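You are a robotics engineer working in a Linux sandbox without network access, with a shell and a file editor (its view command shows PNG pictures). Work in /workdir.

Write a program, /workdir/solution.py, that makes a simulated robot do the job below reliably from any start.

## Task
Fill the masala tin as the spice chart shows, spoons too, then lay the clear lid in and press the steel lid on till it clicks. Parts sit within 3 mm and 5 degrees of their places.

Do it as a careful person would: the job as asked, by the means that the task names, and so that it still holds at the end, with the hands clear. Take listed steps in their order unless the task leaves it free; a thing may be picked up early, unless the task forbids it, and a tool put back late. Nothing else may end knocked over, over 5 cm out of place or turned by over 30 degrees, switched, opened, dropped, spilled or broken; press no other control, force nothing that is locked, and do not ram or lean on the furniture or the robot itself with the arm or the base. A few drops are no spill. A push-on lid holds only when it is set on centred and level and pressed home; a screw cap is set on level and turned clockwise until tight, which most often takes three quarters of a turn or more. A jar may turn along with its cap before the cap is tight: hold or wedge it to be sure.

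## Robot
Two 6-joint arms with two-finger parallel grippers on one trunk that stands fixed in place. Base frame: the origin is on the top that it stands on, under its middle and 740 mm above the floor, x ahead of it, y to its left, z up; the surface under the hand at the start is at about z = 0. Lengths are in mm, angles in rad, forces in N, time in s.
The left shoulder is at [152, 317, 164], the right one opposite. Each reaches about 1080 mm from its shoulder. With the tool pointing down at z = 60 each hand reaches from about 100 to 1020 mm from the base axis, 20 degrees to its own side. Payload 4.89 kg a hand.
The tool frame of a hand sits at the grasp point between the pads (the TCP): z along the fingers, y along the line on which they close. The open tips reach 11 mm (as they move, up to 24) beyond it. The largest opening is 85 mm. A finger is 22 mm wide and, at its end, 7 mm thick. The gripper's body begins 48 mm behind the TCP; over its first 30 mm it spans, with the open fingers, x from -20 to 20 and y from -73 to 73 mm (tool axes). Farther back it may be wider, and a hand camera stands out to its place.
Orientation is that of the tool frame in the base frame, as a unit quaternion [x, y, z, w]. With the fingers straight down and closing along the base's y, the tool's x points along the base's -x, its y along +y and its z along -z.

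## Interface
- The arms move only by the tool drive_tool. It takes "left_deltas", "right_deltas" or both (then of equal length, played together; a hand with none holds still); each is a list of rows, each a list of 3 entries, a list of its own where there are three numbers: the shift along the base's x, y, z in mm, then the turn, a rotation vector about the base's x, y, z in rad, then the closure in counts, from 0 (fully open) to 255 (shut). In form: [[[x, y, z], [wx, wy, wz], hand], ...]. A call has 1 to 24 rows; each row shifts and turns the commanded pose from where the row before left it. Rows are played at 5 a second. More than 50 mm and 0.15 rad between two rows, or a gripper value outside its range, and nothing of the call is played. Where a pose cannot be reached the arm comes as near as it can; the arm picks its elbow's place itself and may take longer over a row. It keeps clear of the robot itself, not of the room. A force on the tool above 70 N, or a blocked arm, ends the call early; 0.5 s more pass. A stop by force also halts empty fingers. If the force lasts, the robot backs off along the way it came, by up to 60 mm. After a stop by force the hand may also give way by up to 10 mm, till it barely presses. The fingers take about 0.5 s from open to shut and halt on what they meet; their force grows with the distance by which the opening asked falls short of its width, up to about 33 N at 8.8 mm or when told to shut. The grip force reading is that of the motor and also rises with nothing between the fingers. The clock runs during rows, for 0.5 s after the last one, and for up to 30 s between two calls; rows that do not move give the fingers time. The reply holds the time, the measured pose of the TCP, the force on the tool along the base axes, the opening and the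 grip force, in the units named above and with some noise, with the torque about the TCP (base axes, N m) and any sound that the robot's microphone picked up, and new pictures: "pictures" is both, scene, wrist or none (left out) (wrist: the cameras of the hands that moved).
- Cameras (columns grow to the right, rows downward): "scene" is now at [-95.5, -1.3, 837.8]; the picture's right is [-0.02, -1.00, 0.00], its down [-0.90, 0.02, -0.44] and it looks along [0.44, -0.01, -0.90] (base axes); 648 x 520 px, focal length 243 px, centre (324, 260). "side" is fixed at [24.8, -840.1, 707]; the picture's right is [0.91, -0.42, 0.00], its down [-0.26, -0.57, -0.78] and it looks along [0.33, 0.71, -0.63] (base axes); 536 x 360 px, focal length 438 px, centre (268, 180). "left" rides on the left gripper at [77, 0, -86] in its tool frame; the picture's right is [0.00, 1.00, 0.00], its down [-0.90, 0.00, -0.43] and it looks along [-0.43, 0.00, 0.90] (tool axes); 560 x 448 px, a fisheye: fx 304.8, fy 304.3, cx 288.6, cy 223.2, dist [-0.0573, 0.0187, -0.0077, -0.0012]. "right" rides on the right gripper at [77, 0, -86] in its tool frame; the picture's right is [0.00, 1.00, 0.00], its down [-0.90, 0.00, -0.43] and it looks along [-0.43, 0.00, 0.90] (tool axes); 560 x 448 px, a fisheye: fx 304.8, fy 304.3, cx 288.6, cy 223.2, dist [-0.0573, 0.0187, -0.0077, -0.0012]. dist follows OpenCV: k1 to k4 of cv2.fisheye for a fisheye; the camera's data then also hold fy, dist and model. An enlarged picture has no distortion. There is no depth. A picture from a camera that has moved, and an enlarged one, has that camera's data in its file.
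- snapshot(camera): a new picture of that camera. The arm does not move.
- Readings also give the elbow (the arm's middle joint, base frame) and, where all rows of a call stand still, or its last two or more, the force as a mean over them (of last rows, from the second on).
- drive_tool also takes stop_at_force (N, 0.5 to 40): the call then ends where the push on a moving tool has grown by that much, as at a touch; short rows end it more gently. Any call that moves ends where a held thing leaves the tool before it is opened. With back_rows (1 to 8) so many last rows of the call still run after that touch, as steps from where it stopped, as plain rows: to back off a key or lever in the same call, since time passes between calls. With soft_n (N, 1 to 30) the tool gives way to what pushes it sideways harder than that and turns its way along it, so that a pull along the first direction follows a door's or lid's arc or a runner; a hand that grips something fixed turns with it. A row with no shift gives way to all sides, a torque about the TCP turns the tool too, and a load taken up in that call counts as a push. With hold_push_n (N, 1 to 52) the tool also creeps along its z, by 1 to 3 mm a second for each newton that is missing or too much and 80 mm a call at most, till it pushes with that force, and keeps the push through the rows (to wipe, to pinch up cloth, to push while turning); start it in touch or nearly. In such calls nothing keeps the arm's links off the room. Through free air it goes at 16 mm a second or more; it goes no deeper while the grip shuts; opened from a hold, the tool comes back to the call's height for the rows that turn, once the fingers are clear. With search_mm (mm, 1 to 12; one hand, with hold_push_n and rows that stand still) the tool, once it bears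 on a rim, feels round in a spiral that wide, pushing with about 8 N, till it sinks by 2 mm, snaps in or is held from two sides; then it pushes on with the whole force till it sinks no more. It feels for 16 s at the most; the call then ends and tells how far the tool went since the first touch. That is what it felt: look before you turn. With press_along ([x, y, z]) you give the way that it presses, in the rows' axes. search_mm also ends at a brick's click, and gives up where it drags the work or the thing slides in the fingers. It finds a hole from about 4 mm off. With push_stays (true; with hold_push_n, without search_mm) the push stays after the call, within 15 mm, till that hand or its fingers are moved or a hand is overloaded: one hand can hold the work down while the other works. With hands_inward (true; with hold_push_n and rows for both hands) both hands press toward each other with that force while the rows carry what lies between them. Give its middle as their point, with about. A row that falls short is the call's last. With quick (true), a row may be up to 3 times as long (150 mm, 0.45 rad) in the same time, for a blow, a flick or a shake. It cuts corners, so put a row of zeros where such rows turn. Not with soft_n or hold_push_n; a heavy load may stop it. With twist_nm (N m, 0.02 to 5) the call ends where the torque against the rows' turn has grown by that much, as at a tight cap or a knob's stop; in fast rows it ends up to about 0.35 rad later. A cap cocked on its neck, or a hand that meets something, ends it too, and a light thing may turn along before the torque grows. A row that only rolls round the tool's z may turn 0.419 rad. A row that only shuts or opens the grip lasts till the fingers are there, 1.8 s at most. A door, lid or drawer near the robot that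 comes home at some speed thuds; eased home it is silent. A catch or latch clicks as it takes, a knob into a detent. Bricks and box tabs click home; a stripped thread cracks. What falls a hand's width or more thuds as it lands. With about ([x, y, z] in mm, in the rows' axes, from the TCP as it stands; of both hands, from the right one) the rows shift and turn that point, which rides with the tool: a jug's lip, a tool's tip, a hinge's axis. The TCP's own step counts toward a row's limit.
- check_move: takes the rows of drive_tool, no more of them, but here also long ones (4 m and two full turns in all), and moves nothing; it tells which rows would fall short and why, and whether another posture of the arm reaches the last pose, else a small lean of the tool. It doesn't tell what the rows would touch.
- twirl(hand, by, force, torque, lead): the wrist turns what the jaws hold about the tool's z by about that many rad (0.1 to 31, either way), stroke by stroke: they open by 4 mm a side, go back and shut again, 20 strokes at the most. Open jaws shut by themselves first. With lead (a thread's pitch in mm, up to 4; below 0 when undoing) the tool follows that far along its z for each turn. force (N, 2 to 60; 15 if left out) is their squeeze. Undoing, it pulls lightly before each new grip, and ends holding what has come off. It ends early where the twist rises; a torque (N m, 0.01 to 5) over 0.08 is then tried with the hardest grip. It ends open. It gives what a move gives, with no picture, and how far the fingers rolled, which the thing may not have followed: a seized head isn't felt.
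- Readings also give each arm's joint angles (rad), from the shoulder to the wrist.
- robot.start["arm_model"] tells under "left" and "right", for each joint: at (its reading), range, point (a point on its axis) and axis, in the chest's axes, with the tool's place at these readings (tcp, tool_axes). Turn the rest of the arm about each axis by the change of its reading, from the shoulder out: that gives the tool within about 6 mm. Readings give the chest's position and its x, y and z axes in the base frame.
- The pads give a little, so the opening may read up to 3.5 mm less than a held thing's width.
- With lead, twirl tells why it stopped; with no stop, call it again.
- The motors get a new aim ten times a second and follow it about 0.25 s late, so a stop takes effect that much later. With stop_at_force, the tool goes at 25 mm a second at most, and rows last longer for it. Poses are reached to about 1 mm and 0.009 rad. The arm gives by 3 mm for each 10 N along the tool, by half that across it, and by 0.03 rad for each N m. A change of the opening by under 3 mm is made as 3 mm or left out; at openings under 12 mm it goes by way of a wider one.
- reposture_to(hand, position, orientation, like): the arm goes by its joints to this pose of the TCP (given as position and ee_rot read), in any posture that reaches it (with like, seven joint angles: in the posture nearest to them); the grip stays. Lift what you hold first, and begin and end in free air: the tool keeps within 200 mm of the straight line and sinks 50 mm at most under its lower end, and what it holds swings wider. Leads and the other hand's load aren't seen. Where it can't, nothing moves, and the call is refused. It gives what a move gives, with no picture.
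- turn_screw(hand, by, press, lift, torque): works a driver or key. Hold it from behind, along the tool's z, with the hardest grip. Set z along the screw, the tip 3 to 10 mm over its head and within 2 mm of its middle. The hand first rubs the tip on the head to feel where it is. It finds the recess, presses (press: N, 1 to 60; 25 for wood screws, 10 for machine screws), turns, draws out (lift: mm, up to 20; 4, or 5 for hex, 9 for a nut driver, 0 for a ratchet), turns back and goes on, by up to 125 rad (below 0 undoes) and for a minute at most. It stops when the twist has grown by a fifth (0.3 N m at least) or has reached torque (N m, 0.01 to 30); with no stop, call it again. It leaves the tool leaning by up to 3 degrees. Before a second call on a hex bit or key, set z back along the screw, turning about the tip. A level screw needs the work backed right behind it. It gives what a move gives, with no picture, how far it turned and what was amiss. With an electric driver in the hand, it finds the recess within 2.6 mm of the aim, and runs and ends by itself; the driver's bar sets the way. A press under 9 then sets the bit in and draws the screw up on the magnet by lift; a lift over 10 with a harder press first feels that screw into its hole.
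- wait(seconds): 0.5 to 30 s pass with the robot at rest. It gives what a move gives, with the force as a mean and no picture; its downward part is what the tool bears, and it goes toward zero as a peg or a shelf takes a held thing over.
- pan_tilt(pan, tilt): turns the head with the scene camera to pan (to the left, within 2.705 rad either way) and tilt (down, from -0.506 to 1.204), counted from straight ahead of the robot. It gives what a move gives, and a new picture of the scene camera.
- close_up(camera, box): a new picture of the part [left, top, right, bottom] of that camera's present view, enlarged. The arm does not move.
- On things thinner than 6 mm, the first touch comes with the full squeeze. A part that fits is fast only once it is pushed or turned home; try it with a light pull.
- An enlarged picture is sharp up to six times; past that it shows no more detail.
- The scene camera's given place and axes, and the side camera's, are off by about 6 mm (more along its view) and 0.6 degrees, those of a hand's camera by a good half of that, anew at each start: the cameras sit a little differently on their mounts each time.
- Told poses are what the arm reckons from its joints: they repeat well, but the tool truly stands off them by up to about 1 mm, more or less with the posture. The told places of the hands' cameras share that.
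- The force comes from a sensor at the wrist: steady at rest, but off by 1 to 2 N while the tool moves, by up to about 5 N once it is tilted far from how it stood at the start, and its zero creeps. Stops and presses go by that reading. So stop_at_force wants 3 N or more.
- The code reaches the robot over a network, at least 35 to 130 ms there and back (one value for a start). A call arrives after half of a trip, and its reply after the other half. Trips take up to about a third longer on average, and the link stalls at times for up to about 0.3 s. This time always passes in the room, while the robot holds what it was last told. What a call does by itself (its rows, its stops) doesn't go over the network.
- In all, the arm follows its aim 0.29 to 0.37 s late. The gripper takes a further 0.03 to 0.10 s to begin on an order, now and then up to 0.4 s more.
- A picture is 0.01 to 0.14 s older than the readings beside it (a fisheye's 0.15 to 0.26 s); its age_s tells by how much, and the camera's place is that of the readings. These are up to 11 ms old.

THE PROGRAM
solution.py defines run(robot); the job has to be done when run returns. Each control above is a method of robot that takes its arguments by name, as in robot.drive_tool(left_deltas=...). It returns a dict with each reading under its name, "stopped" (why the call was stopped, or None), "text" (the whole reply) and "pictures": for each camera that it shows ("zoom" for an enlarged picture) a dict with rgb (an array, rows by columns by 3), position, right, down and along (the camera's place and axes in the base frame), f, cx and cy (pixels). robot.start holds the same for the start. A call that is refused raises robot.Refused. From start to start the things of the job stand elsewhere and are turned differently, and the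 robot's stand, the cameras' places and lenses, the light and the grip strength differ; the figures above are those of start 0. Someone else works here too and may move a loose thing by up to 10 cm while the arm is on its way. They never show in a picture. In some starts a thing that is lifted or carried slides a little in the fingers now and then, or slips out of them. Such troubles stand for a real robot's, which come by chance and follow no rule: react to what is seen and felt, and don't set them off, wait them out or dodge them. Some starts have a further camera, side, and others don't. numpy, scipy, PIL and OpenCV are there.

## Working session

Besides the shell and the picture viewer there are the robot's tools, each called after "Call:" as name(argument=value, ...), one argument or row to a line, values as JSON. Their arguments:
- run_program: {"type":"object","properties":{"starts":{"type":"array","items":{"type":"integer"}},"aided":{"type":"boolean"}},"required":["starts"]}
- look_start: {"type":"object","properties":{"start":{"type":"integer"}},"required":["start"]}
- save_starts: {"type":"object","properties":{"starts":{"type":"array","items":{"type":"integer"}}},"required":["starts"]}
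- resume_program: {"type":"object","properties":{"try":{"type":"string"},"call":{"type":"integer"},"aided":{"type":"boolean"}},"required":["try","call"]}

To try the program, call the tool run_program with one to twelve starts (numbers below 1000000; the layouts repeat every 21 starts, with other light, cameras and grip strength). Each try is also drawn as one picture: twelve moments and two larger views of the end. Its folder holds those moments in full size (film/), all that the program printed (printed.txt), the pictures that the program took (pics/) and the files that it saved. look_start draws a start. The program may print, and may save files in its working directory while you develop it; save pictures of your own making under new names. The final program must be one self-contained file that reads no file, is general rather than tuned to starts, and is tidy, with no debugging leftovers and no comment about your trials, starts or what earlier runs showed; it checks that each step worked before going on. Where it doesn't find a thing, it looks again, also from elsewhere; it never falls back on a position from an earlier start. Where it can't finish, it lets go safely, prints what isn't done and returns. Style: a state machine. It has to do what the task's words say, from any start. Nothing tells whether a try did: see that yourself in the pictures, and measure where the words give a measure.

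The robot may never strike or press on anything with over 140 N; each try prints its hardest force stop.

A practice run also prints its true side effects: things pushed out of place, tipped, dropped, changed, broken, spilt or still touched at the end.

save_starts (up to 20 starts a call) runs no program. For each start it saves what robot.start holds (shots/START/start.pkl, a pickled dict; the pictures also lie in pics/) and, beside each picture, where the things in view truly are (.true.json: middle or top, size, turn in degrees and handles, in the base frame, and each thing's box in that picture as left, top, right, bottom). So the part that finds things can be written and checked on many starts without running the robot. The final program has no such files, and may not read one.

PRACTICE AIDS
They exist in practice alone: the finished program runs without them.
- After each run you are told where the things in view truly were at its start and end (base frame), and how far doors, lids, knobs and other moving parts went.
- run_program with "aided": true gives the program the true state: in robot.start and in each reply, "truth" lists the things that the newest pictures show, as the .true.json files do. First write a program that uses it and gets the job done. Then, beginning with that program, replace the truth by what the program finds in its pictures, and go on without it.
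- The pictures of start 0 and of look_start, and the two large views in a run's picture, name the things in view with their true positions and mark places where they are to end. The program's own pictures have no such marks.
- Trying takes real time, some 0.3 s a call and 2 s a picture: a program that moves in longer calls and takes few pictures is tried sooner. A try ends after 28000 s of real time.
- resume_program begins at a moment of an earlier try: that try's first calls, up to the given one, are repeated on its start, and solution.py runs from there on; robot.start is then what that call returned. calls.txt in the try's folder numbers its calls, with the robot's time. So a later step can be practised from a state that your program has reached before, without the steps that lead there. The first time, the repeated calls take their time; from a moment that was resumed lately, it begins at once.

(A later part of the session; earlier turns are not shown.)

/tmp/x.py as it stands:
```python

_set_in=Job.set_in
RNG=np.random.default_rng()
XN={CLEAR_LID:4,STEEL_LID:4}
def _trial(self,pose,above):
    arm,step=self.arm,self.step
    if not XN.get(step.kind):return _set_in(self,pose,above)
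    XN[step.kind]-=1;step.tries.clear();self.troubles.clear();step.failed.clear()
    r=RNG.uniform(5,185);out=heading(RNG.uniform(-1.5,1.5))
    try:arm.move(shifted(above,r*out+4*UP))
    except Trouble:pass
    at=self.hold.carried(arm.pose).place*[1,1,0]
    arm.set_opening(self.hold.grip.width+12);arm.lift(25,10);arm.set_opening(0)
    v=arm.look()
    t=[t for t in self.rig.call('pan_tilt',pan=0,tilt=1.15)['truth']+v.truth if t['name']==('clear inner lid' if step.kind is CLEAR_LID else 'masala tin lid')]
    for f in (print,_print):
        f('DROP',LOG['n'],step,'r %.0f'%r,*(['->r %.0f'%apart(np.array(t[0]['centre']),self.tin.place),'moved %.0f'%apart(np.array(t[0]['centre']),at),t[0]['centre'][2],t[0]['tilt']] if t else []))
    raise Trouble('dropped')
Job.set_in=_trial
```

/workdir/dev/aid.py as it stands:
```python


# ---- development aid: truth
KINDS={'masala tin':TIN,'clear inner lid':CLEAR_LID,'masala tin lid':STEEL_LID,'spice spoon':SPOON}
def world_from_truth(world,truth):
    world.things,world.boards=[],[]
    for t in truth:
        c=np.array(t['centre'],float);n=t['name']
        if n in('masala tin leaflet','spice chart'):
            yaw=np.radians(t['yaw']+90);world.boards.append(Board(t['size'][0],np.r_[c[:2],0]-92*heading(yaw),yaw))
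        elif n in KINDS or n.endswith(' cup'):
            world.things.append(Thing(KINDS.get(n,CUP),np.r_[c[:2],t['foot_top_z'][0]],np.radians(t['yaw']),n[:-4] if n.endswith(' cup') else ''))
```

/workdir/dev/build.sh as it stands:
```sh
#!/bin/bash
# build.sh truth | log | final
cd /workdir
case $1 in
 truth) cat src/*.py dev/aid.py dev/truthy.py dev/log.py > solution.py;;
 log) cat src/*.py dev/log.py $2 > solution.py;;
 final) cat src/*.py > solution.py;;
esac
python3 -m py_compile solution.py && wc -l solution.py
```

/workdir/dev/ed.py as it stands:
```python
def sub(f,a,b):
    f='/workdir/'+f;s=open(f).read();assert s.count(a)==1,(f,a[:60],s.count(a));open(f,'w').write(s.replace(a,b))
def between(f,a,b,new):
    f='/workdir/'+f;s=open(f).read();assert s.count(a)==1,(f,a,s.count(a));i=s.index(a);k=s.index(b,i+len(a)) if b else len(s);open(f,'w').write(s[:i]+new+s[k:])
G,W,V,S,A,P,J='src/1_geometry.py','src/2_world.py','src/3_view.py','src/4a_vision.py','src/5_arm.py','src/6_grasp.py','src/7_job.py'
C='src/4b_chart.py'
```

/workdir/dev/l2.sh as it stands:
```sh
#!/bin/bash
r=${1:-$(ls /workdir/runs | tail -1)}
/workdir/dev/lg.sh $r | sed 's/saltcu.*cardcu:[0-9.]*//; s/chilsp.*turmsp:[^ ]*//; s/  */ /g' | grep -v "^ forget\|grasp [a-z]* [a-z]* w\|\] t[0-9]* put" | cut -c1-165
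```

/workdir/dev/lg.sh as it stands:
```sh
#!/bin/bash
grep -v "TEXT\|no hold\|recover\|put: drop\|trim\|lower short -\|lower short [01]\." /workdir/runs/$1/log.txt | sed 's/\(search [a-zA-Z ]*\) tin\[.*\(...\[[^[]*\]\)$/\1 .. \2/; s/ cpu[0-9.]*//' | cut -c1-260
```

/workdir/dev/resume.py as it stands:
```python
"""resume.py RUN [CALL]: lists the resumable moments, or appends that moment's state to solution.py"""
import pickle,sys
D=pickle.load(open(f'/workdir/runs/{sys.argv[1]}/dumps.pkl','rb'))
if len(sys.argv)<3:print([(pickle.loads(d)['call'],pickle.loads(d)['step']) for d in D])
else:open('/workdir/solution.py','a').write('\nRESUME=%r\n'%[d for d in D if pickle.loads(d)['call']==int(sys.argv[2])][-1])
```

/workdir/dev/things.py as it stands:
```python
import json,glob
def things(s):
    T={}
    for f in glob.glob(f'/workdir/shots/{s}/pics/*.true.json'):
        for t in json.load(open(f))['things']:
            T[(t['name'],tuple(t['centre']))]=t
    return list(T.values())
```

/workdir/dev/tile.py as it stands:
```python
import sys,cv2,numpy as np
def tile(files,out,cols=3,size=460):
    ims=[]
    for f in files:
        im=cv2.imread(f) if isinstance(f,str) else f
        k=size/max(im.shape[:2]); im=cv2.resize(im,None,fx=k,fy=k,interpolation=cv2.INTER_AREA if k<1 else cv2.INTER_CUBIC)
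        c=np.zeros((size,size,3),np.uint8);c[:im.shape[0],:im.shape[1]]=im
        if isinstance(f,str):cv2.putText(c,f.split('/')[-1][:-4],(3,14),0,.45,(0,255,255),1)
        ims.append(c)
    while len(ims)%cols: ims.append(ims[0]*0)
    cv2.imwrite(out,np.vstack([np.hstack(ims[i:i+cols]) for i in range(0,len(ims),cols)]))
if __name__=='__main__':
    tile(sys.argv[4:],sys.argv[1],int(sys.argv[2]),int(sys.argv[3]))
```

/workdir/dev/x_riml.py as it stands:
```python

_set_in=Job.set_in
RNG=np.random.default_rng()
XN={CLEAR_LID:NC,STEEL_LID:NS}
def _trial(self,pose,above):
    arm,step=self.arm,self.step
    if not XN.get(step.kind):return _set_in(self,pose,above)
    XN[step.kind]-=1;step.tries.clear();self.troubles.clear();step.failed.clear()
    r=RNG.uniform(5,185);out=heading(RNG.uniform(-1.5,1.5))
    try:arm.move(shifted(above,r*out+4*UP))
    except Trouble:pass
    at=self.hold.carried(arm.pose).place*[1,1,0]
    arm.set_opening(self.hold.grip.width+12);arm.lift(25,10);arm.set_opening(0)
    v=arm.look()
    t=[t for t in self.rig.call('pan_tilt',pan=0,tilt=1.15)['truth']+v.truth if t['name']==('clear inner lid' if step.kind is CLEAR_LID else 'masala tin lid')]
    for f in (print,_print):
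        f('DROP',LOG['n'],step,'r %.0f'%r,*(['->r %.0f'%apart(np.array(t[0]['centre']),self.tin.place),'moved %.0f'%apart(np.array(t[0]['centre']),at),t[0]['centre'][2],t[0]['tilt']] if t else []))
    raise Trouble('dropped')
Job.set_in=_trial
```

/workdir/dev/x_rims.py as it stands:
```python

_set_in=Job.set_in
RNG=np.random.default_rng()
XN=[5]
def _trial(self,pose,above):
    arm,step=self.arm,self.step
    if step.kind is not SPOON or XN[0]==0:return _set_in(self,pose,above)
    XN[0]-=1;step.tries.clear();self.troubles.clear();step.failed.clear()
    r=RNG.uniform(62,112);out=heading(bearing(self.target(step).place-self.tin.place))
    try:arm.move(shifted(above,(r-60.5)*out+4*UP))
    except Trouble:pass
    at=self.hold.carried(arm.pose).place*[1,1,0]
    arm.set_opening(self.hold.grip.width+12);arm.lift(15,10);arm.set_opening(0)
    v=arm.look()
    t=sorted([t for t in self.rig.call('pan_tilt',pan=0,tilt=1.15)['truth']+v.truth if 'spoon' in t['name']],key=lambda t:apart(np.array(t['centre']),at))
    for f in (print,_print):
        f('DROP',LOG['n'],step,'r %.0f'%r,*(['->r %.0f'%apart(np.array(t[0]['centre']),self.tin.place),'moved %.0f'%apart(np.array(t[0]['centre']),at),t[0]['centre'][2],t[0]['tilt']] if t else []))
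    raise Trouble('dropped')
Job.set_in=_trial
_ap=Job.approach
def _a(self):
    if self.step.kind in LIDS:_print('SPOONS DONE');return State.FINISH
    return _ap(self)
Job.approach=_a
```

```bash
cd /workdir; cat src/6_grasp.py
```

```text
# ---------------------------------------------------------------------------------- choosing grips

RELEASE = 4.0  # how much wider than a part the fingers open to leave it in the tin
SOMERSAULT = np.radians(114)
LEANS = np.radians([0, 15, -15, 27, -27, 38, -38, 48, 57])


@dataclass(frozen=True)
class Grip:
    """A way to take a part.

    The pads close from opening to width, reaching depth under the height top but staying over floor. Their
    middle is off the part's by aside (along the tool's y) and by along (toward the part's yaw). turn is the
    hand's yaw against the part's, where that matters. They are told to close to shut; from a light grip they
    open without springing wide. leeway bounds how far from width they may come to rest.
    """
    width: float
    opening: float
    top: float
    depth: float
    floor: float = 0.0
    aside: float = 0.0
    along: float = 0.0
    turn: float = None
    shut: float = 0.0
    leeway: tuple = (-3.5, 2.5)

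    def poses(self, arm, thing, pitch=0.0, yaws=None):
        if yaws is None:
            yaws = around(120) if self.turn is None else thing.yaw + self.turn + around(2)
        lean, reach = abs(np.sin(pitch)), tip_reach(self.width)
        corner = max(self.floor + 2, self.top - self.depth - 14 * lean)
        offset = [(reach - FINGER_HALF_WIDTH) * np.sin(pitch), self.aside,
                  corner + FINGER_HALF_WIDTH * lean + reach * np.cos(pitch)]
        places = thing.place + self.along * heading(thing.yaw) + turned(offset, yaws)
        return arm.unwound(np.column_stack([places, yaws, np.full_like(yaws, pitch)]))

    def hover(self, poses, gap=12):
        """Back along the tool from these poses, to where the fingertips are over the part."""
        pitch = poses[..., 4]
        return backed_off(poses, (self.depth + 14 * np.abs(np.sin(pitch)) + gap) / np.cos(pitch))

    def holds(self, arm):
        return self.leeway[0] < arm.opening - self.width < self.leeway[1] and arm.reading("gripper_force") > 2.5


BY_SIDES = Grip(58, WIDE_OPEN, 40, 15)
BY_WALL = Grip(5.5, 26, 40, 13, floor=SPICE_TOP, aside=27)
BY_HANDLE = Grip(8, 30, 10, 5.5, along=9.5, turn=0, shut=5.5)
BY_FOOT = Grip(8, 30, 10, 8, along=16, turn=0)
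BY_BOWL = Grip(20, 66, 10, 8, along=-BOWL_OFFSET, leeway=(-5, 25))
BY_TIPS = Grip(42, 58, 10, 8, turn=np.pi / 2)
BY_ENDS = Grip(40, 66, 49, 18, turn=np.pi / 2)
GRIPS_TO_PLACE = {
    CUP: (BY_SIDES, BY_WALL),
    SPOON: (BY_HANDLE,),
    CLEAR_LID: (Grip(19, 54, 18, 12, floor=3),),
    STEEL_LID: (Grip(29, 64, 36, 17, floor=16),)}


def grips_to_shift(thing):
    """The grips that do to move a part as it lies."""
    kind, cosine, sine = thing.kind, np.cos(thing.tilt), np.sin(thing.tilt)
    if kind in LIDS:
        return [replace(grip, turn=0 if thing.tilt > 0.1 else None) for grip in GRIPS_TO_PLACE[kind]]
    if kind is CUP and thing.tilt > 0.1:
        return [BY_ENDS] + [Grip(56, WIDE_OPEN, 55, 43 - shift * cosine, along=shift * sine, turn=0)
                            for shift in (0, 7, -7, 14)]
    if kind is SPOON and thing.tilt:
        return [Grip(8, 36, 30, 28 - shift * sine, along=-shift * cosine, turn=0, leeway=(-7.3, 15))
                for shift in (0, 6, 12)]
    return GRIPS_TO_PLACE[CUP] if kind is CUP else [BY_FOOT if thing.flipped else BY_HANDLE, BY_TIPS, BY_BOWL]


def righting_swing(poses, thing):
    """The change of pitch that brings a tilted part, taken with such a pose, as near level as the hand can lean."""
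    swing = -thing.tilt * np.cos(poses[..., 3] - thing.yaw)
    return np.clip(swing, np.minimum(-0.66 - poses[..., 4], 0), np.maximum(0.84 - poses[..., 4], 0))


class Hold:
    """A part in a hand: where it is from the TCP, and how it is turned, both with the tool's yaw taken out."""

    def __init__(self, arm, thing, grip):
        self.arm, self.thing, self.grip = arm, thing, grip
        pose = arm.pose
        self.offset, self.turn, self.pitch = turned(thing.place - pose[:3], -pose[3]), thing.yaw - pose[3], pose[4]
        if thing.kind in LIDS:  # the pads centre the knob
            self.offset[1] = 0.0
        if grip.turn == 0:  # they centre and straighten the handle
            self.offset[1], self.turn = 0.0, np.pi * round(self.turn / np.pi)
        if thing.tilt:  # it is set down with the hand swung over
            swing = righting_swing(pose, thing)
            middle = Rotation.from_rotvec([0, swing, 0]).apply(self.offset + thing.kind.middle)
            self.offset = middle - thing.kind.middle_height(thing.tilt - abs(swing)) * UP
            self.pitch += swing
        if grip is BY_WALL:  # the cup sags, and its foot swings toward the pads
            self.offset[1:] = 2.3 - grip.aside, self.offset[2] - 2
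        self.first_offset = self.offset

    def note(self, found):
        """Takes over where a picture shows the part; returns how far it has slid since it was taken."""
        pose = self.arm.pose
        slide = turned(found.place - self.carried(pose).place, -pose[3])
        if self.thing.kind not in LIDS or length(slide) > 1.5:
            self.offset = self.offset + slide * [1, self.grip is not BY_WALL, 0]
        return length(self.offset - self.first_offset)

    def carried(self, pose):
        """The part as it is when the hand has this pose."""
        return replace(self.thing, place=pose[:3] + turned(self.offset, pose[3]), yaw=pose[3] + self.turn)

    def poses(self, place, yaws):
        """The hand's poses that bring the part to a place."""
        places = place - turned(self.offset, yaws)
        return self.arm.unwound(np.column_stack([places, yaws, np.full_like(yaws, self.pitch)]))

    def load(self):
        pose = np.array([0, 0, 0, 0, self.pitch])
        return self.carried(pose).outline() @ tool_axes(pose)


@dataclass(eq=False)
class Pick:
    """How to take a part up; direct if it can go to its place from there."""
    arm: Arm
    thing: Thing
    grip: Grip
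    pose: np.ndarray
    opening: float
    score: float
    direct: bool = False

    @property
    def roomy(self):
        return self.opening >= self.grip.width + 12

    def count_like(self, others):
        return sum(other.arm is self.arm and effort(other.pose, self.pose) < 35 for other in others)


def rate(world, arm, stations, opening, thing, least_room, enough_room, load=None):
    """Scores for pose candidates that each pass through several stations; -inf for those that do not fit."""
    room, own = world.margins(arm, np.concatenate(stations), opening, load, skip=[thing])
    room, own = (margin.reshape(len(stations), -1).min(0) for margin in (room, own))
    wrist_turn = np.abs(twist(arm.hand, stations[0]))
    score = 20 * np.minimum(room / enough_room, 1) + 0.25 * np.minimum(own, 30) - 0.6 * wrist_turn
    return np.where((room >= least_room) & (own >= 0), score, -np.inf)


def rate_picks(world, arm, thing, grip, pitch):
    """Poses to take a part, their scores, and the widest opening with which any of them fits."""
    poses = grip.poses(arm, thing, pitch)
    hover = grip.hover(poses)
    stations = [poses, (poses + hover) / 2, hover, shifted(poses, 14 * UP)]
    for opening, least_room in ((grip.opening, 5), (grip.width + 12, 2), (grip.width + 6, 0), (grip.width + RELEASE, -1)):
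        scores = rate(world, arm, stations, opening, thing, least_room, 20)
        if np.isfinite(scores).any():
            break
    blind = np.minimum(*world.margins(arm, hover, opening, sight_line(35), skip=[thing])) < 0
    scores -= 0.4 * (grip.opening - opening) + 12 * abs(pitch) + 15 * blind
    if grip is BY_BOWL:
        askew = poses[:, 3] - thing.yaw
        scores -= 8 + 10 * np.abs(np.sin(2 * askew)) + 10 * np.abs(np.sin(askew))
    return poses, scores, opening


def over_tin(poses, target):
    """The poses raised so that a part bound for the target is clear above the tin."""
    return shifted(poses, (TIN.height + 12 - target.place[2]) * UP)


def rate_puts(world, arm, poses, thing, grip, target, least_room):
    stations = [poses, shifted(poses, 8 * UP), over_tin(poses, target)]
    return rate(world, arm, stations, grip.width + RELEASE, thing, least_room, 4)


class Placing:
    """The ways in which the arms could put a part in its place."""

    def __init__(self, world, thing, target):
        self.world, self.thing = world, thing
        grips = GRIPS_TO_PLACE[thing.kind]
        for least_room, self.grip in product((1.2, 0.0, -2.0), grips):
            self.scores = {arm: rate_puts(world, arm, self.grip.poses(arm, target), thing, self.grip, target, least_room)
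                           for arm in world.arms}
            if any(np.isfinite(scores).any() for scores in self.scores.values()):
                return
        raise Trouble(f"there is no room for the fingers at the place of the {thing}")

    def picks(self, thing):
        """Picks that lead straight to the place, with the part where thing says."""
        for arm, puts in self.scores.items():
            if np.isfinite(puts).any():
                poses, scores, opening = rate_picks(self.world, arm, thing, self.grip, 0.0)
                scores = scores + (puts if self.grip is BY_HANDLE else puts.max())
                scores -= 0.02 * apart(poses, SHOULDERS[arm.hand])
                yield from (Pick(arm, thing, self.grip, pose, opening, score, True)
                            for pose, score in zip(poses, scores) if np.isfinite(score))


def somersault(pose, spoon):
    """The poses that stand a spoon, taken by its foot with this pose, up on its bowl's edge and tip it past that."""
    way = -np.sign(pose[4])
    angles, pivot = np.linspace(0, SOMERSAULT, 8), spoon.place - SPOON.radius * heading(spoon.yaw)
    turns = Rotation.from_rotvec(np.outer(way * angles, heading(pose[3] + np.pi / 2)))
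    places = pivot + 3 * UP + turns.apply(pose[:3] - pivot)
    return np.column_stack([places, np.full(8, pose[3]), pose[4] + way * angles])


class Righting:
    """The ways in which the arms could turn over a spoon that lies upside down."""

    def __init__(self, world):
        self.world = world

    def picks(self, spoon):
        """Picks that lean over the handle's end and leave room to swing the hand to the other side."""
        for arm, pitch in product(self.world.arms, np.radians([-38, -48, 48, 57])):
            poses, scores, opening = rate_picks(self.world, arm, spoon, BY_FOOT, pitch)
            index = int(pitch < 0)
            swing = somersault(poses[index], spoon)
            score = scores[index] + rate(self.world, arm, swing[:, None], BY_FOOT.opening, spoon, 3, 20)[0]
            if np.isfinite(score):
                yield Pick(arm, spoon, BY_FOOT, poses[index], opening, score, True)


def shifting_picks(world, thing):
    """Picks, leaning if need be, that do to move a part somewhere handier."""
    for arm, grip, pitch in product(world.arms, grips_to_shift(thing), LEANS):
        if grip is not BY_WALL or pitch == 0:
            poses, scores, opening = rate_picks(world, arm, thing, grip, pitch)
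            swing = righting_swing(poses, thing)
            scores -= 25 * np.maximum(thing.tilt - np.abs(swing) - 0.2, 0)
            scores -= 150 * (thing.kind in LIDS) * thing.tilt * np.abs(pitch + swing)  # a knob is best taken along its axis
            yield from (Pick(arm, thing, grip, pose, opening, score)
                        for pose, score in zip(poses, scores) if np.isfinite(score))


def varied(picks, count):
    """The best picks that differ clearly from each other."""
    chosen = []
    for pick in sorted(picks, key=lambda pick: -pick.score):
        if len(chosen) < count and not pick.count_like(chosen):
            chosen.append(pick)
    return chosen


def spots_aside(world, hold, placing):
    """Poses that set a held part down on a free spot from which it can go straight to its place, best first."""
    thing, arm = hold.thing, hold.arm
    spots = grid([60, -650], [620, 650], 20).reshape(-1, 3)
    gaps = np.min([world.room(spots + 2 * UP, [thing]), world.table.inset(spots), from_feet(spots) - 42], 0)
    gaps -= thing.kind.radius
    costs = apart(spots, thing.place) + 0.5 * apart(spots, world.all(TIN)[0].place) - 6 * np.minimum(gaps, 55)
    tried = []
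    for index in np.argsort(costs):
        spot = spots[index]
        if gaps[index] < 14 or any(apart(spot, other) < 35 for other in tried):
            continue
        tried.append(spot)
        poses = hold.poses(spot, around(36))
        scores = rate(world, arm, [poses, hold.grip.hover(poses), shifted(poses, 20 * UP)],
                      hold.grip.opening, thing, 8, 20) - 2 * np.abs(poses[:, 3] - arm.pose[3])
        if np.isfinite(scores).any():
            pose = poses[np.argmax(scores)]
            moved = hold.carried(pose)
            with world.changed([thing], [moved]):
                handy = any(pick.opening == pick.grip.opening for pick in placing.picks(moved))
            if handy:
                yield pose
```

```bash
cd /workdir/dev; sed 's/NC/4/;s/NS/0/;s/uniform(5,185)/uniform(25,170)/' x_riml.py > /tmp/x.py; ./build.sh log /tmp/x.py; python3 resume.py 051_start56 302
```

```text
2344 solution.py
```

Call:
resume_program(
  try="051_start56",
  call=302,
  aided=true,
)

```text
start 56: the program ran to its end; ended at 1000 s after 399 calls; force stops 0; side effects: none; picture: runs/053_start56/film.png
truly, at the start (base frame, mm): masala tin middle [321.0, 69.0, 33.0], turned -106.0 degrees; salt cup middle [108.0, -9.0, 20.0], turned 21.0 degrees; turmeric cup middle [119.0, 88.0, 20.0], turned 9.0 degrees; mustard cup middle [502.0, 284.0, 20.0], turned 155.0 degrees; coriander cup middle [267.0, 245.0, 20.0], turned -119.0 degrees; chilli cup middle [369.0, 252.0, 20.0], turned -98.0 degrees; cardamom cup middle [469.0, -43.0, 20.0], turned -67.0 degrees; cumin cup middle [484.0, 193.0, 20.0], turned 13.0 degrees; spice spoon middle [502.0, 86.0, 5.0], turned -23.0 degrees; spice spoon middle [539.0, 454.0, 5.0], turned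 18.0 degrees; clear inner lid middle [366.0, 488.0, 9.0], turned -77.0 degrees; masala tin lid middle [140.0, -224.0, 18.0], turned -161.0 degrees; spice chart middle [605.0, -174.0, 133.0], turned -101.0 degrees; masala tin leaflet middle [699.0, 258.0, 133.0], turned -107.0 degrees
truly, at the end (base frame, mm): masala tin middle [321.0, 69.0, 33.0], turned -106.0 degrees; salt cup middle [321.0, 69.0, 24.0], turned 33.0 degrees; turmeric cup middle [262.0, 82.0, 24.0], turned 52.0 degrees; mustard cup middle [281.0, 24.0, 24.0], turned 170.0 degrees; coriander cup middle [339.0, 10.0, 24.0], turned -167.0 degrees; chilli cup middle [380.0, 55.0, 24.0], turned -94.0 degrees; cardamom cup middle [361.0, 114.0, 24.0], turned -70.0 degrees; cumin cup middle [304.0, 127.0, 24.0], turned -61.0 degrees; spice spoon middle [380.0, 55.0, 33.0], turned -103.0 degrees; spice spoon middle [262.0, 83.0, 33.0], turned -103.0 degrees; clear inner lid middle [321.0, 69.0, 53.0], turned 175.0 degrees; masala tin lid middle [321.0, 69.0, 72.0], turned -142.0 degrees
DROP 328 clear lid r 150 ->r 172 moved 21 43.0 23
DROP 401 clear lid r 70 ->r 70 moved 0 75.0 0
DROP 475 clear lid r 27 ->r 28 moved 1 75.0 0
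DROP 566 clear lid r 56 ->r 57 moved 1 75.0 0
JUDGE salt 0.0 ring [0.8 1.3 1.1 0.2 1.1 1.1] yaw -12.6 spoons [(0.8, 0, 33.0), (0.8, 0, 33.0)] lids [(0.0, 53.0), (0.0, 72.0)] tilts []
closed True troubles ['dropped'] tries salt cup:ap2pu1nu1 turmeric spoon:ap1pu1nu1
```

```bash
cd /workdir/dev; ./l2.sh 053_start56 | head -90; ./build.sh log dev/x_rims.py; python3 resume.py 042_start43 320
```

```text
[302] t444 approach clear lid left [364.3 486.2 30. 39. 0. ] w19 a0 o54 direct True s49
[303] t446 inspect clear lid TRUE salt 1.0 ring [1. 1.3 0.4 0.6 0.7 1.5] yaw -13.0 spoons [(1.0, 0, 33.0), (1.1, 0, 33.0)] lids [(421.4, 9.0), (3
[306] t451 approach clear lid left [364.7 486.9 30. 39. 0. ] w19 a0 o54 direct True s49
DROP 328 clear lid r 150 ->r 172 moved 21 43.0 23
[329] t476 search clear lid .. cle[357. -77.]
 askew clear lid [356.9 -76.9 20. ] views [8, 9, 10, 11] score 0.62 [363.5 -96.7 43.6]
[333] t493 examine clear lid clear lid [363.5 -96.7 32.6] yaw -69 tilt 24 False mir 0 true [([365.0, -97.0, 43.0], 23)]
[345] t507 approach clear lid left [ 365.6 -102.2 63.9 -69.2 27. ] w19 a0 o54 direct False s18
[354] t521 set_aside clear lid 
 askew clear lid [ 359.9 -149.9 0. ] views [14, 15, 16, 17] score 0.99 [ 359.4 -150.1 10. ]
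[359] t537 examine clear lid clear lid [ 359.4 -150.1 0. ] yaw 155 tilt 0 False mir 0 true [([361.0, -150.0, 9.0], 0)]
[372] t549 approach clear lid right [ 359.4 -150.1 30. 24. 0. ] w19 a0 o54 direct True s47
[375] t553 inspect clear lid TRUE salt 1.0 ring [1. 1.3 0.4 1.2 0.7 1.5] yaw -13.0 spoons [(1.0, 0, 33.0), (1.1, 0, 33.0)] lids [(222.6, 9.0), (
[378] t557 approach clear lid right [ 360. -150.9 30. 24. 0. ] w19 a0 o54 direct True s47
DROP 401 clear lid r 70 ->r 70 moved 0 75.0 0
[402] t582 search clear lid .. cle[329. -0.]
 askew clear lid [328.7 -0.4 20. ] views [26, 27, 28, 29] score 0.82 [328.7 0.1 76.2]
[406] t598 examine clear lid clear lid [328.7 0.1 65.2] yaw -153 tilt 1 False mir 0 true [([338.0, 10.0, 24.0], 0), ([329.0, 0.0, 75.0], 0)]
[418] t611 approach clear lid right [328.1 6. 96.6 96. 27. ] w19 a0 o54 direct False s17
[426] t624 set_aside clear lid 
 askew clear lid [ 359.7 -149.9 0. ] views [32, 33, 34, 35] score 1.08 [ 359.3 -150.5 10. ]
[431] t644 examine clear lid clear lid [ 359.3 -150.5 0. ] yaw -164 tilt 0 False mir 0 true [([360.0, -150.0, 9.0], 0)]
[445] t644 approach clear lid right [ 359.3 -150.5 30. 24. 0. ] w19 a0 o54 direct True s47
[446] t661 inspect clear lid TRUE salt 1.0 ring [1. 1.3 0.4 1.2 0.7 1.5] yaw -13.0 spoons [(1.0, 0, 33.0), (1.1, 0, 33.0)] lids [(222.4, 9.0), (
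[453] t666 approach clear lid right [ 359. -150.5 30. 24. 0. ] w19 a0 o54 direct True s47
DROP 475 clear lid r 27 ->r 28 moved 1 75.0 0
[476] t690 search clear lid .. cle[323. 95.]
 askew clear lid [323.2 95.4 20. ] views [45, 46, 47, 48] score 0.85 [323.2 96. 76.3]
[480] t705 examine clear lid clear lid [323.2 96. 65.3] yaw -134 tilt 1 False mir 0 true [([324.0, 96.0, 75.0], 0)]
[492] t725 approach clear lid left [323.2 96. 95.3 -33. 0. ] w19 a0 o54 direct False s27
[504] t740 set_aside clear lid 
 askew clear lid [320.1 309.7 0. ] views [51, 52, 53, 54] score 1.02 [319.1 309.6 10.9]
[509] t754 examine clear lid clear lid [319.1 309.6 0. ] yaw -87 tilt 0 False mir 0 true [([321.0, 310.0, 9.0], 0)]
[522] t754 approach clear lid left [319.1 309.6 30. 6. 0. ] w19 a0 o54 direct True s47
[523] t772 inspect clear lid TRUE salt 1.0 ring [1. 1.3 0.4 0.6 0.7 1.5] yaw -13.0 spoons [(1.0, 0, 33.0), (1.1, 0, 33.0)] lids [(241.0, 9.0), (3
[530] t783 nudge_cup salt cup 
[538] t787 inspect salt cup 
[543] t792 approach clear lid left [319.3 309.8 30. 6. 0. ] w19 a0 o54 direct True s47
DROP 566 clear lid r 56 ->r 57 moved 1 75.0 0
[567] t816 search clear lid .. cle[345. 119.]
 askew clear lid [344.5 119.2 20. ] views [66, 67, 68, 69] score 0.87 [344.4 118.9 76.5]
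[571] t831 examine clear lid clear lid [344.4 118.9 65.5] yaw -122 tilt 0 False mir 0 true [([361.0, 114.0, 24.0], 0), ([346.0, 119.0, 75.0], 0)]
[583] t848 approach clear lid right [344.4 118.9 95.5 63. 0. ] w19 a0 o54 direct False s27
[594] t863 set_aside clear lid 
 askew clear lid [420.5 290.4 0. ] views [72, 73, 74, 75] score 1.04 [420.4 290.2 10.1]
[599] t877 examine clear lid clear lid [420.4 290.2 0. ] yaw 158 tilt 0 False mir 0 true [([421.0, 291.0, 9.0], 0)]
[612] t891 approach clear lid left [420.4 290.2 30. 0. 0. ] w19 a0 o54 direct True s47
[616] t895 inspect clear lid TRUE salt 0.0 ring [1. 1.3 0.4 1.2 0.7 1.5] yaw -13.0 spoons [(1.0, 0, 33.0), (1.1, 0, 33.0)] lids [(243.5, 9.0), (
[619] t899 approach clear lid left [419.1 290.4 30. 0. 0. ] w19 a0 o54 direct True s47
[639] t924 inspect clear lid cl:0.4 TRUE salt 0.0 ring [0.1 0.3 0.6 0.1 1.2 1.7] yaw -12.5 spoons [(1.1, 0, 33.0), (2.1, 0, 33.0)] lids [(0.0, 53
[644] t935 approach steel lid right [ 140.8 -220.9 43.4 69. 15. ] w29 a0 o64 direct False s24
[656] t949 set_aside steel lid 
[661] t949 approach steel lid right [ 200. -190.2 42.3 30. 0. ] w29 a0 o64 direct True s47
[662] t955 inspect steel lid cl:0.5
[667] t959 approach steel lid right [ 199.5 -189.8 42.3 30. 0. ] w29 a0 o64 direct True s47
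[688] t983 inspect steel lid cl:0.5 st:0.0
[692] t995 press steel lid 
The tin is filled and closed.
[698] t999 finish steel lid 
2349 solution.py
```

Call:
resume_program(
  try="042_start43",
  call=320,
  aided=true,
)

```text
start 43: the program ran to its end; ended at 834 s after 250 calls; force stops 0; side effects: none; picture: runs/054_start43/film.png
truly, at the start (base frame, mm): masala tin middle [276.0, 186.0, 33.0], turned -96.0 degrees; salt cup middle [292.0, -178.0, 20.0], turned 54.0 degrees; turmeric cup middle [109.0, 22.0, 20.0], turned -161.0 degrees; mustard cup middle [420.0, 549.0, 20.0], turned 149.0 degrees; coriander cup middle [445.0, 171.0, 20.0], turned 36.0 degrees; chilli cup middle [214.0, 345.0, 20.0], turned -109.0 degrees; cardamom cup middle [222.0, 0.0, 20.0], turned 123.0 degrees; cumin cup middle [362.0, -2.0, 20.0], turned 158.0 degrees; spice spoon middle [480.0, 447.0, 5.0], turned -5.0 degrees; spice spoon middle [382.0, 412.0, 5.0], turned 160.0 degrees; clear inner lid middle [246.0, 589.0, 9.0], turned 83.0 degrees; masala tin lid middle [90.0, -210.0, 18.0], turned 163.0 degrees; spice chart middle [583.0, -80.0, 133.0], turned -91.0 degrees; masala tin leaflet middle [653.0, 424.0, 133.0], turned -93.0 degrees
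truly, at the end (base frame, mm): masala tin middle [289.0, -16.0, 33.0], turned -102.0 degrees; salt cup middle [289.0, -11.0, 24.0], turned 138.0 degrees; turmeric cup middle [232.0, -24.0, 24.0], turned -160.0 degrees; mustard cup middle [271.0, -76.0, 24.0], turned 172.0 degrees; coriander cup middle [321.0, -69.0, 32.0], turned -64.0 degrees; chilli cup middle [352.0, -22.0, 24.0], turned -173.0 degrees; cardamom cup middle [331.0, 31.0, 24.0], turned 74.0 degrees; cumin cup middle [268.0, 44.0, 24.0], turned -77.0 degrees; spice spoon middle [480.0, 447.0, 5.0], turned -5.0 degrees; spice spoon middle [363.0, -33.0, 37.0], turned -98.0 degrees; clear inner lid middle [246.0, 589.0, 9.0], turned 83.0 degrees; masala tin lid middle [81.0, -221.0, 18.0], turned 162.0 degrees; masala tin leaflet middle [653.0, 424.0, 133.0], turned -93.0 degrees
DROP 343 chilli spoon r 91 ->r 91 moved 1 71.0 0
JUDGE salt 5.0 ring [ 5.4  2.8 15.6  9.8 10.8 11.8] yaw -1.1 spoons [(482.2, 86, 5.0), (20.8, -7, 37.0)] lids [(606.5, 9.0), (292.0, 18.0)] tilts [('coriander cup', 87), ('spice spoon', 14)]
closed False troubles ['dropped', 'stopped in row 18 (left hand): the held thing left the tool; the comma', 'the right arm fell short of its aim', 'the right arm fell short of its aim', 'the right arm fell short of its aim'] tries salt cup:ap2pu1nu1 mustard cup:ap2pu2 cardamom cup:ap2pu2 chilli spoon:ap5
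```

```bash
cd /workdir/dev; ./l2.sh 054_start43 | head -70
```

```text
[320] t461 approach chilli spoon left [374. 414.6 28.5 -18.4 0. ] w8 a10 o30 direct True s28
[321] t463 inspect chilli spoon 
[324] t468 approach chilli spoon left [373.6 415. 28.5 -20. 0. ] w8 a10 o30 direct True s28
DROP 343 chilli spoon r 91 ->r 91 moved 1 71.0 0
[344] t493 search chilli spoon .. spo[367. 177.]
 side [(7.1, False), (7.2, True)]
 askew spoon [367. 177.3 20. ] views [7, 8, 9, 10] score 0.46 [280. 124.6 38.9]
[348] t515 examine chilli spoon spoon [280. 124.6 33.9] yaw 130 tilt 20 False mir 0 true [([302.0, 131.0, 24.0], 0)]
[361] t533 approach chilli spoon left [287.3 116. 63.9 -49.7 0. ] w8 a-11 o20 direct False s3
[370] t544 set_aside chilli spoon 
set_aside: stopped in row 18 (left hand): the held thing left the tool; the commanded pose is now the measured one
[373] t549 search chilli spoon .. spo[246. 76.]
 side [(2.5, False), (3.2, True)]
 askew spoon [246.3 76.4 0. ] views [14, 15, 16, 17] score 0.35 [264. 136.6 58.9]
[377] t567 examine chilli spoon spoon [264. 136.6 53.9] yaw 57 tilt 20 False mir 0 true []
[389] t587 approach chilli spoon right [261. 131.9 82. 57.4 0. ] w8 a-6 o36 direct False s23
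[399] t598 set_aside chilli spoon 
set_aside: the right arm fell short of its aim
 locate tin [276.5 185.4 0. ] -> None view 20
[403] t601 set_aside chilli spoon 
set_aside: the right arm fell short of its aim
 locate tin [276.5 185.4 0. ] -> None view 21
[407] t604 set_aside chilli spoon 
set_aside: the right arm fell short of its aim
 locate tin [276.5 185.4 0. ] -> None view 22
[411] t608 set_aside chilli spoon 
set_aside: the right arm fell short of its aim
 locate tin [276.5 185.4 0. ] -> None view 23
[415] t611 set_aside chilli spoon 
set_aside: the right arm fell short of its aim
 locate tin [276.5 185.4 0. ] -> None view 24
[419] t615 set_aside chilli spoon 
set_aside: the right arm fell short of its aim
 locate tin [276.5 185.4 0. ] -> None view 25
[423] t618 set_aside chilli spoon 
set_aside: the right arm fell short of its aim
 locate tin [276.5 185.4 0. ] -> None view 26
[427] t622 set_aside chilli spoon 
set_aside: the right arm fell short of its aim
 locate tin [276.5 185.4 0. ] -> None view 27
[431] t625 set_aside chilli spoon 
set_aside: the right arm fell short of its aim
 locate tin [276.5 185.4 0. ] -> None view 28
[435] t628 set_aside chilli spoon 
set_aside: the right arm fell short of its aim
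 locate tin [276.5 185.4 0. ] -> None view 29
[439] t632 set_aside chilli spoon 
set_aside: the right arm fell short of its aim
 locate tin [276.5 185.4 0. ] -> None view 30
[443] t636 set_aside chilli spoon 
set_aside: the right arm fell short of its aim
 locate tin [276.5 185.4 0. ] -> None view 31
[447] t640 set_aside chilli spoon 
set_aside: the right arm fell short of its aim
 locate tin [276.5 185.4 0. ] -> None view 32
 lower short 25.4 above [1.2 1.2] xy err [1.2 0.5] F [ 0. 0.1 -5.4]
[451] t646 set_aside chilli spoon 
 side []
 askew spoon [201.1 30.5 0. ] views [33, 34, 35, 36] score 0.43 [233.6 -60.2 29.7]
[456] t664 examine chilli spoon spoon [233.6 -60.2 24.7] yaw -7 tilt 16 False mir 0 true []
[469] t687 approach chilli spoon left [233.6 -60.2 50.7 -7. 0. ] w8 a0 o36 direct False s27
grasp: the fingers met something on the way to the spoon
[479] t695 search chilli spoon .. spo[234. -60.]
 side [(7.9, False), (7.5, True)]
 askew spoon [233.6 -60.2 20. ] views [39, 40, 41, 42] score 0.47 [201.5 5.5 14.1]
[483] t716 examine chilli spoon spoon [201.5 5.5 9.1] yaw 79 tilt 36 False mir 0 true []
[496] t736 approach chilli spoon right [201.5 5.5 35.1 78.9 0. ] w8 a0 o36 direct False s27
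grasp: the fingers met something on the way to the spoon
[505] t743 search chilli spoon .. spo[201. 5.]
 side [(3.9, False), (11.6, True)]
```

View /workdir/runs/054_start43/film.png

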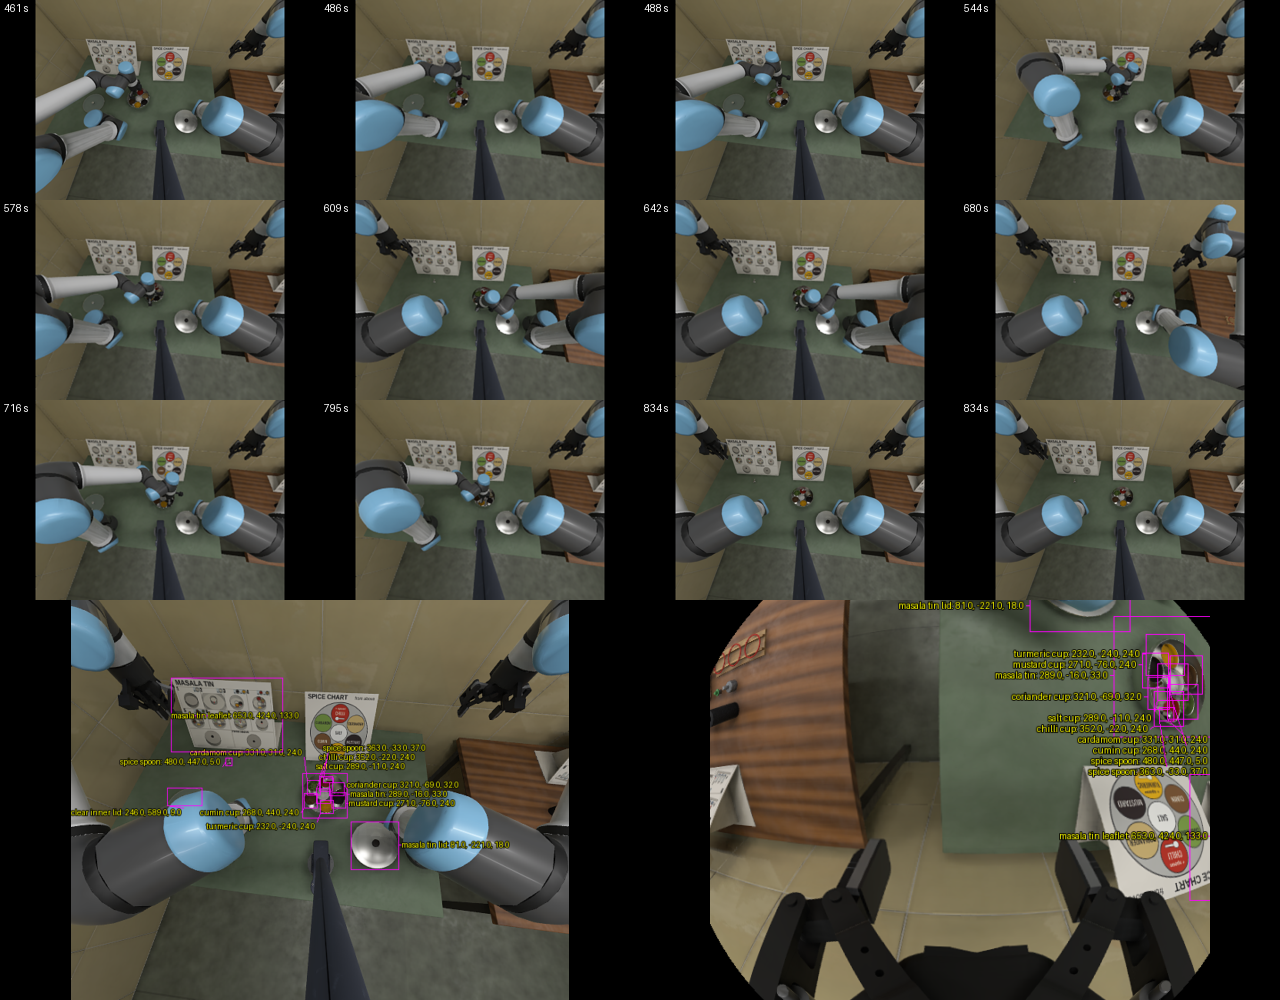

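```bash
cd /workdir/dev; cat t_fit.py; cat sv.py; cat load.py; python3 sv.py 054_start43:7 054_start43:8 054_start43:9 054_start43:10
```

```text
"""all cup examinations of the given runs, refitted"""
from sv import *
import time,glob,os
np.set_printoptions(suppress=True,precision=2,linewidth=220)
def groups():
    if os.path.exists('ex.pkl'):return pickle.load(open('ex.pkl','rb'))
    G=[]
    for r in ['044_start37']+[os.path.basename(p) for p in sorted(glob.glob('../runs/045_*'))]:
        g=[]
        for d in load_views(r):
            if d['state']=='examine':g.append(d)
            elif g:
                if g[0]['things'][-1][0]=='cup' :G.append((r,g))
                g=[]
    pickle.dump(G,open('ex.pkl','wb'));return G
def case(r,g):
    w=rworld(g[0],r);vs=[rview(d) for d in g]
    A=np.zeros((3,3));b=np.zeros(3)
    for d in g:
        z=FA(d,0).axes[:,2];P=np.eye(3)-np.outer(z,z);A+=P;b+=P@d['readings'][d['hand']+'_position']
    aim=np.linalg.solve(A,b)
    t=min([t for t in w.all(CUP)],key=lambda t:length(t.place+30*UP-aim));w.things.remove(t)
    T=[o for d in g for o in d['truth'] if o['name'].endswith(' cup') and apart(np.array(o['centre']),aim)<100 and all(apart(np.array(o['centre']),c.place)>9 for c in w.all(CUP))]
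    return w,vs,aim,(T[0] if T else None),length(t.place+30*UP-aim)<8
if __name__=='__main__':
  for k,(r,g) in enumerate(groups()):
    if len(sys.argv)>2 and str(k) not in sys.argv[2:]:continue
    w,vs,aim,T,ok=case(r,g)
    if not ok:continue
    out=[];t0=time.time()
    for s in range(int(sys.argv[1]) if T else 1):
        f=find_askew(vs,w,CUP,aim,np.random.default_rng(s));sc,pl,ti=DBG[-1]
        out.append('%.2f'%sc+(' e%.0f t%.0f'%(length(pl-T['centre']),np.degrees(ti)) if T else '')+('' if f else ' -'))
    print(k,r,g[0]['i'],len(g),T and (T['tilt'],T['centre'][2],int(apart(np.array(T['centre']),w.all(TIN)[0].place))),out,'%.1fs'%((time.time()-t0)/len(out)),flush=True)
"""sv.py RUN:idx ... : shows views with the robot mask dimmed and the known things' contours"""
from calib import *
K={k.name:k for k in COUNTS}
def rview(d):
    v=cview(d,{d['hand']:d['err']});v.known=[Thing(K[t[0]],t[2],t[3],t[1]) for t in d['things']];return v
def rworld(d,run):
    w=World();w.table=Table(*d['table']);w.things=[Thing(K[t[0]],t[2].copy(),t[3],t[1]) for t in d['things']]
    w.boards=[Board(*b) for b in pickle.loads(pickle.load(open(f'/workdir/runs/{run}/dumps.pkl','rb'))[0])['boards']];return w
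if __name__=='__main__':
    ims=[];C={}
    for a in sys.argv[1:]:
        if ':' in a:r,a=a.split(':')
        if r not in C:C[r]=load_views(r)
        d=C[r][int(a)];v=rview(d);im=v.picture['rgb'][...,::-1].copy();im[v.sight<1e4]=im[v.sight<1e4]*.8+(50,0,0)
        for t in v.known:
            for p in v.project(t.contour()[0][::3]):
                if np.abs(p).max()<2000:cv2.circle(im,tuple(np.round(p).astype(int)),0,(255,0,255))
        im=cv2.resize(im,(560,448));cv2.putText(im,f"{r[4:]} {a} {d['state']}",(5,18),0,0.6,(0,0,255),2);ims.append(im)
    while len(ims)%3 and len(ims)>3:ims.append(ims[0]*0)
    cv2.imwrite('/workdir/v/show.png',np.vstack([np.hstack(ims[k:k+3]) for k in range(0,len(ims),3)]))
"""exec all src parts into this namespace"""
import glob,pickle,json,sys,os
sys.path.insert(0,'/workdir/dev')
for _f in sorted(glob.glob('/workdir/src/*.py')):
    exec(compile(open(_f).read(),_f,'exec'))
from things import things as true_things
from tile import tile
def shot(s): return pickle.load(open(f'/workdir/shots/{s}/start.pkl','rb'))
def pose_from(reply,h):
    A=Rotation.from_quat(reply[h+'_ee_rot']).as_matrix()
    return np.r_[reply[h+'_position'],np.arctan2(-A[0,1],A[1,1]),np.arctan2(A[2,0],-A[2,2])]
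def caps_from(reply):
    return MAST+[c for h in SIDES for c in Skeleton(h,pose_from(reply,h)).capsules(reply[h+'_grip_width'])]
exec(open('/workdir/dev/aid.py').read())
def load_views(run):
    out=[]
    for d in [d for f in sorted(glob.glob(f'/workdir/runs/{run}/views*.pkl')) for d in pickle.load(open(f,'rb'))]:
        d['run']=run;d['i']=len(out);out.append(d)
    return out
def make_view(d):
    pic=dict(d['pic']);pic['rgb']=cv2.imdecode(pic['rgb'],1)
    v=View(pic,caps_from(d['readings']));v.d=d;w=World();world_from_truth(w,d['truth']);v.true=w.things;return v
def polar(view,c,r0,r1,step=.25,n=180):
    r=np.arange(r0,r1,step);P=c+r[:,None,None]*heading(around(n))[None]
    col,seen=view.sample(P);return np.clip(np.exp(col)-8,0,255).astype(np.uint8)[...,::-1].copy(),seen
```

View /workdir/v/show.png

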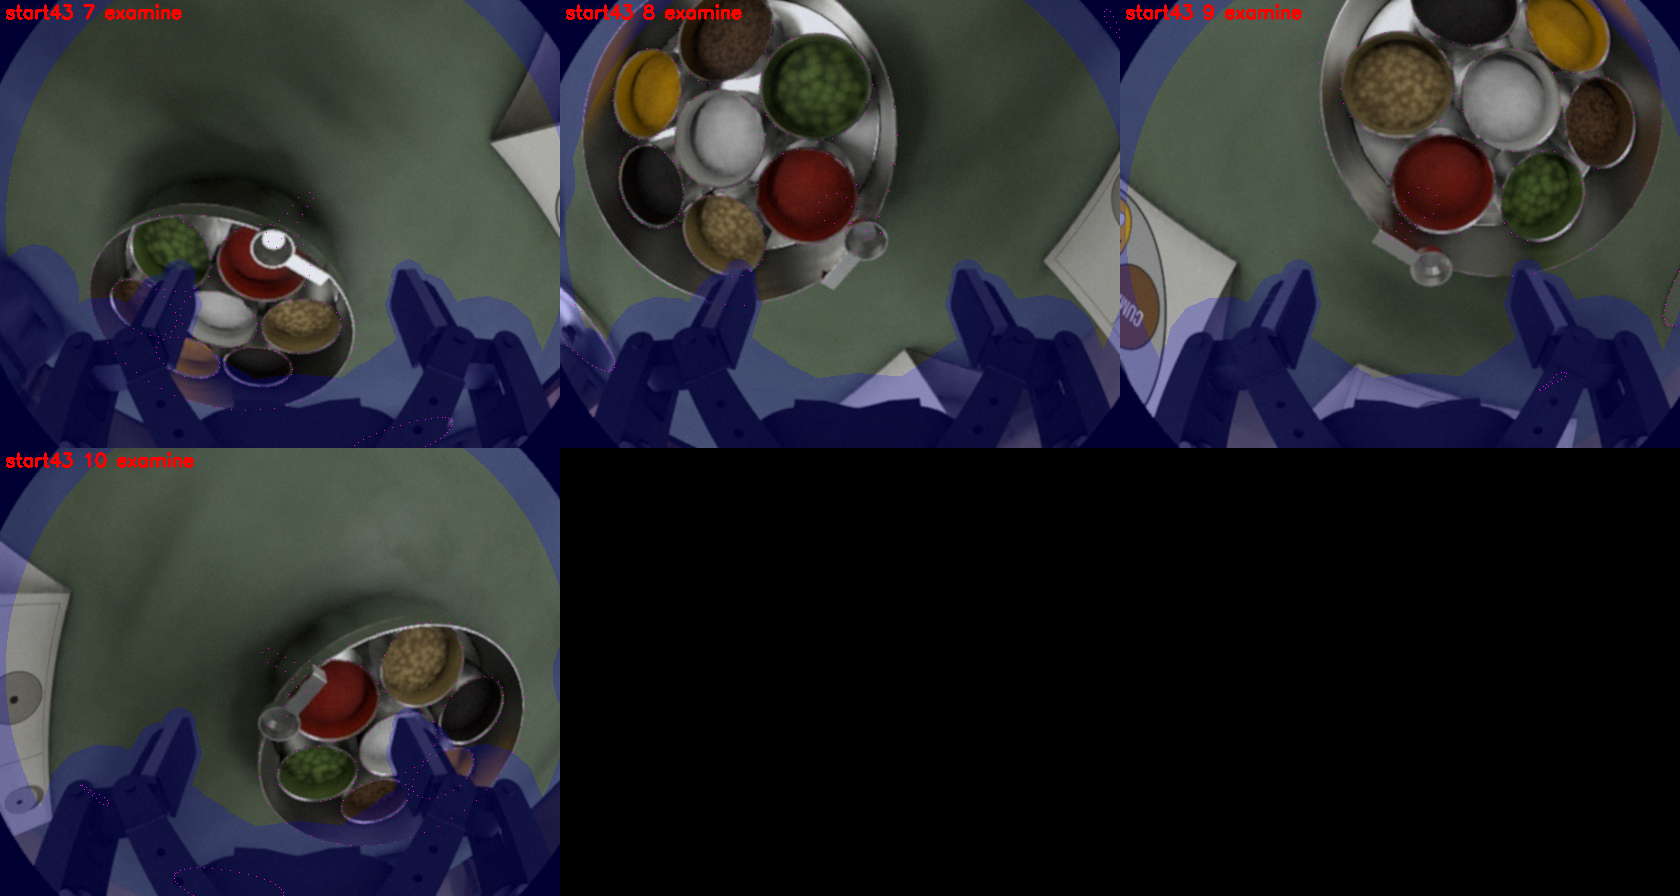

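```bash
cd /workdir/dev; cat slips.py; python3 slips.py 2>&1 | tail -50 | cut -c1-200
```

```text
import glob,re,sys
from load import *
for p in sorted(glob.glob('../runs/0*')):
    r=p.split('/')[-1]
    if r[:3] not in sys.argv[1:]:continue
    try:L=open(p+'/log.txt').read().split('\n')
    except:continue
    tin=None;pick=None;C=open(p+'/calls.txt').read().split('\n')
    for i,l in enumerate(L):
        m=re.search(r'tin\[([^]]*)\]',l)
        if m:tin=np.array(m[1].split(),float)
        m=re.search(r'approach.*\[([^]]*)\]',l)
        if m:pick=np.array(m[1].split(),float)
        if ('left the tool' in l or 'slipped out' in l) and 'TEXT' not in l:
            f=[x for x in L[i:i+4] if 'forget' in x]
            if f:
                pl=np.array(re.search(r'\[(.*)\]',f[0])[1].split(),float)
                print(r,l[:24],f[0][10:].split('[')[0],'z %.0f r %.0f from pick %.0f of %.0f'%(pl[2],apart(pl,tin),apart(pl,pick),apart(pick,tin)))
```

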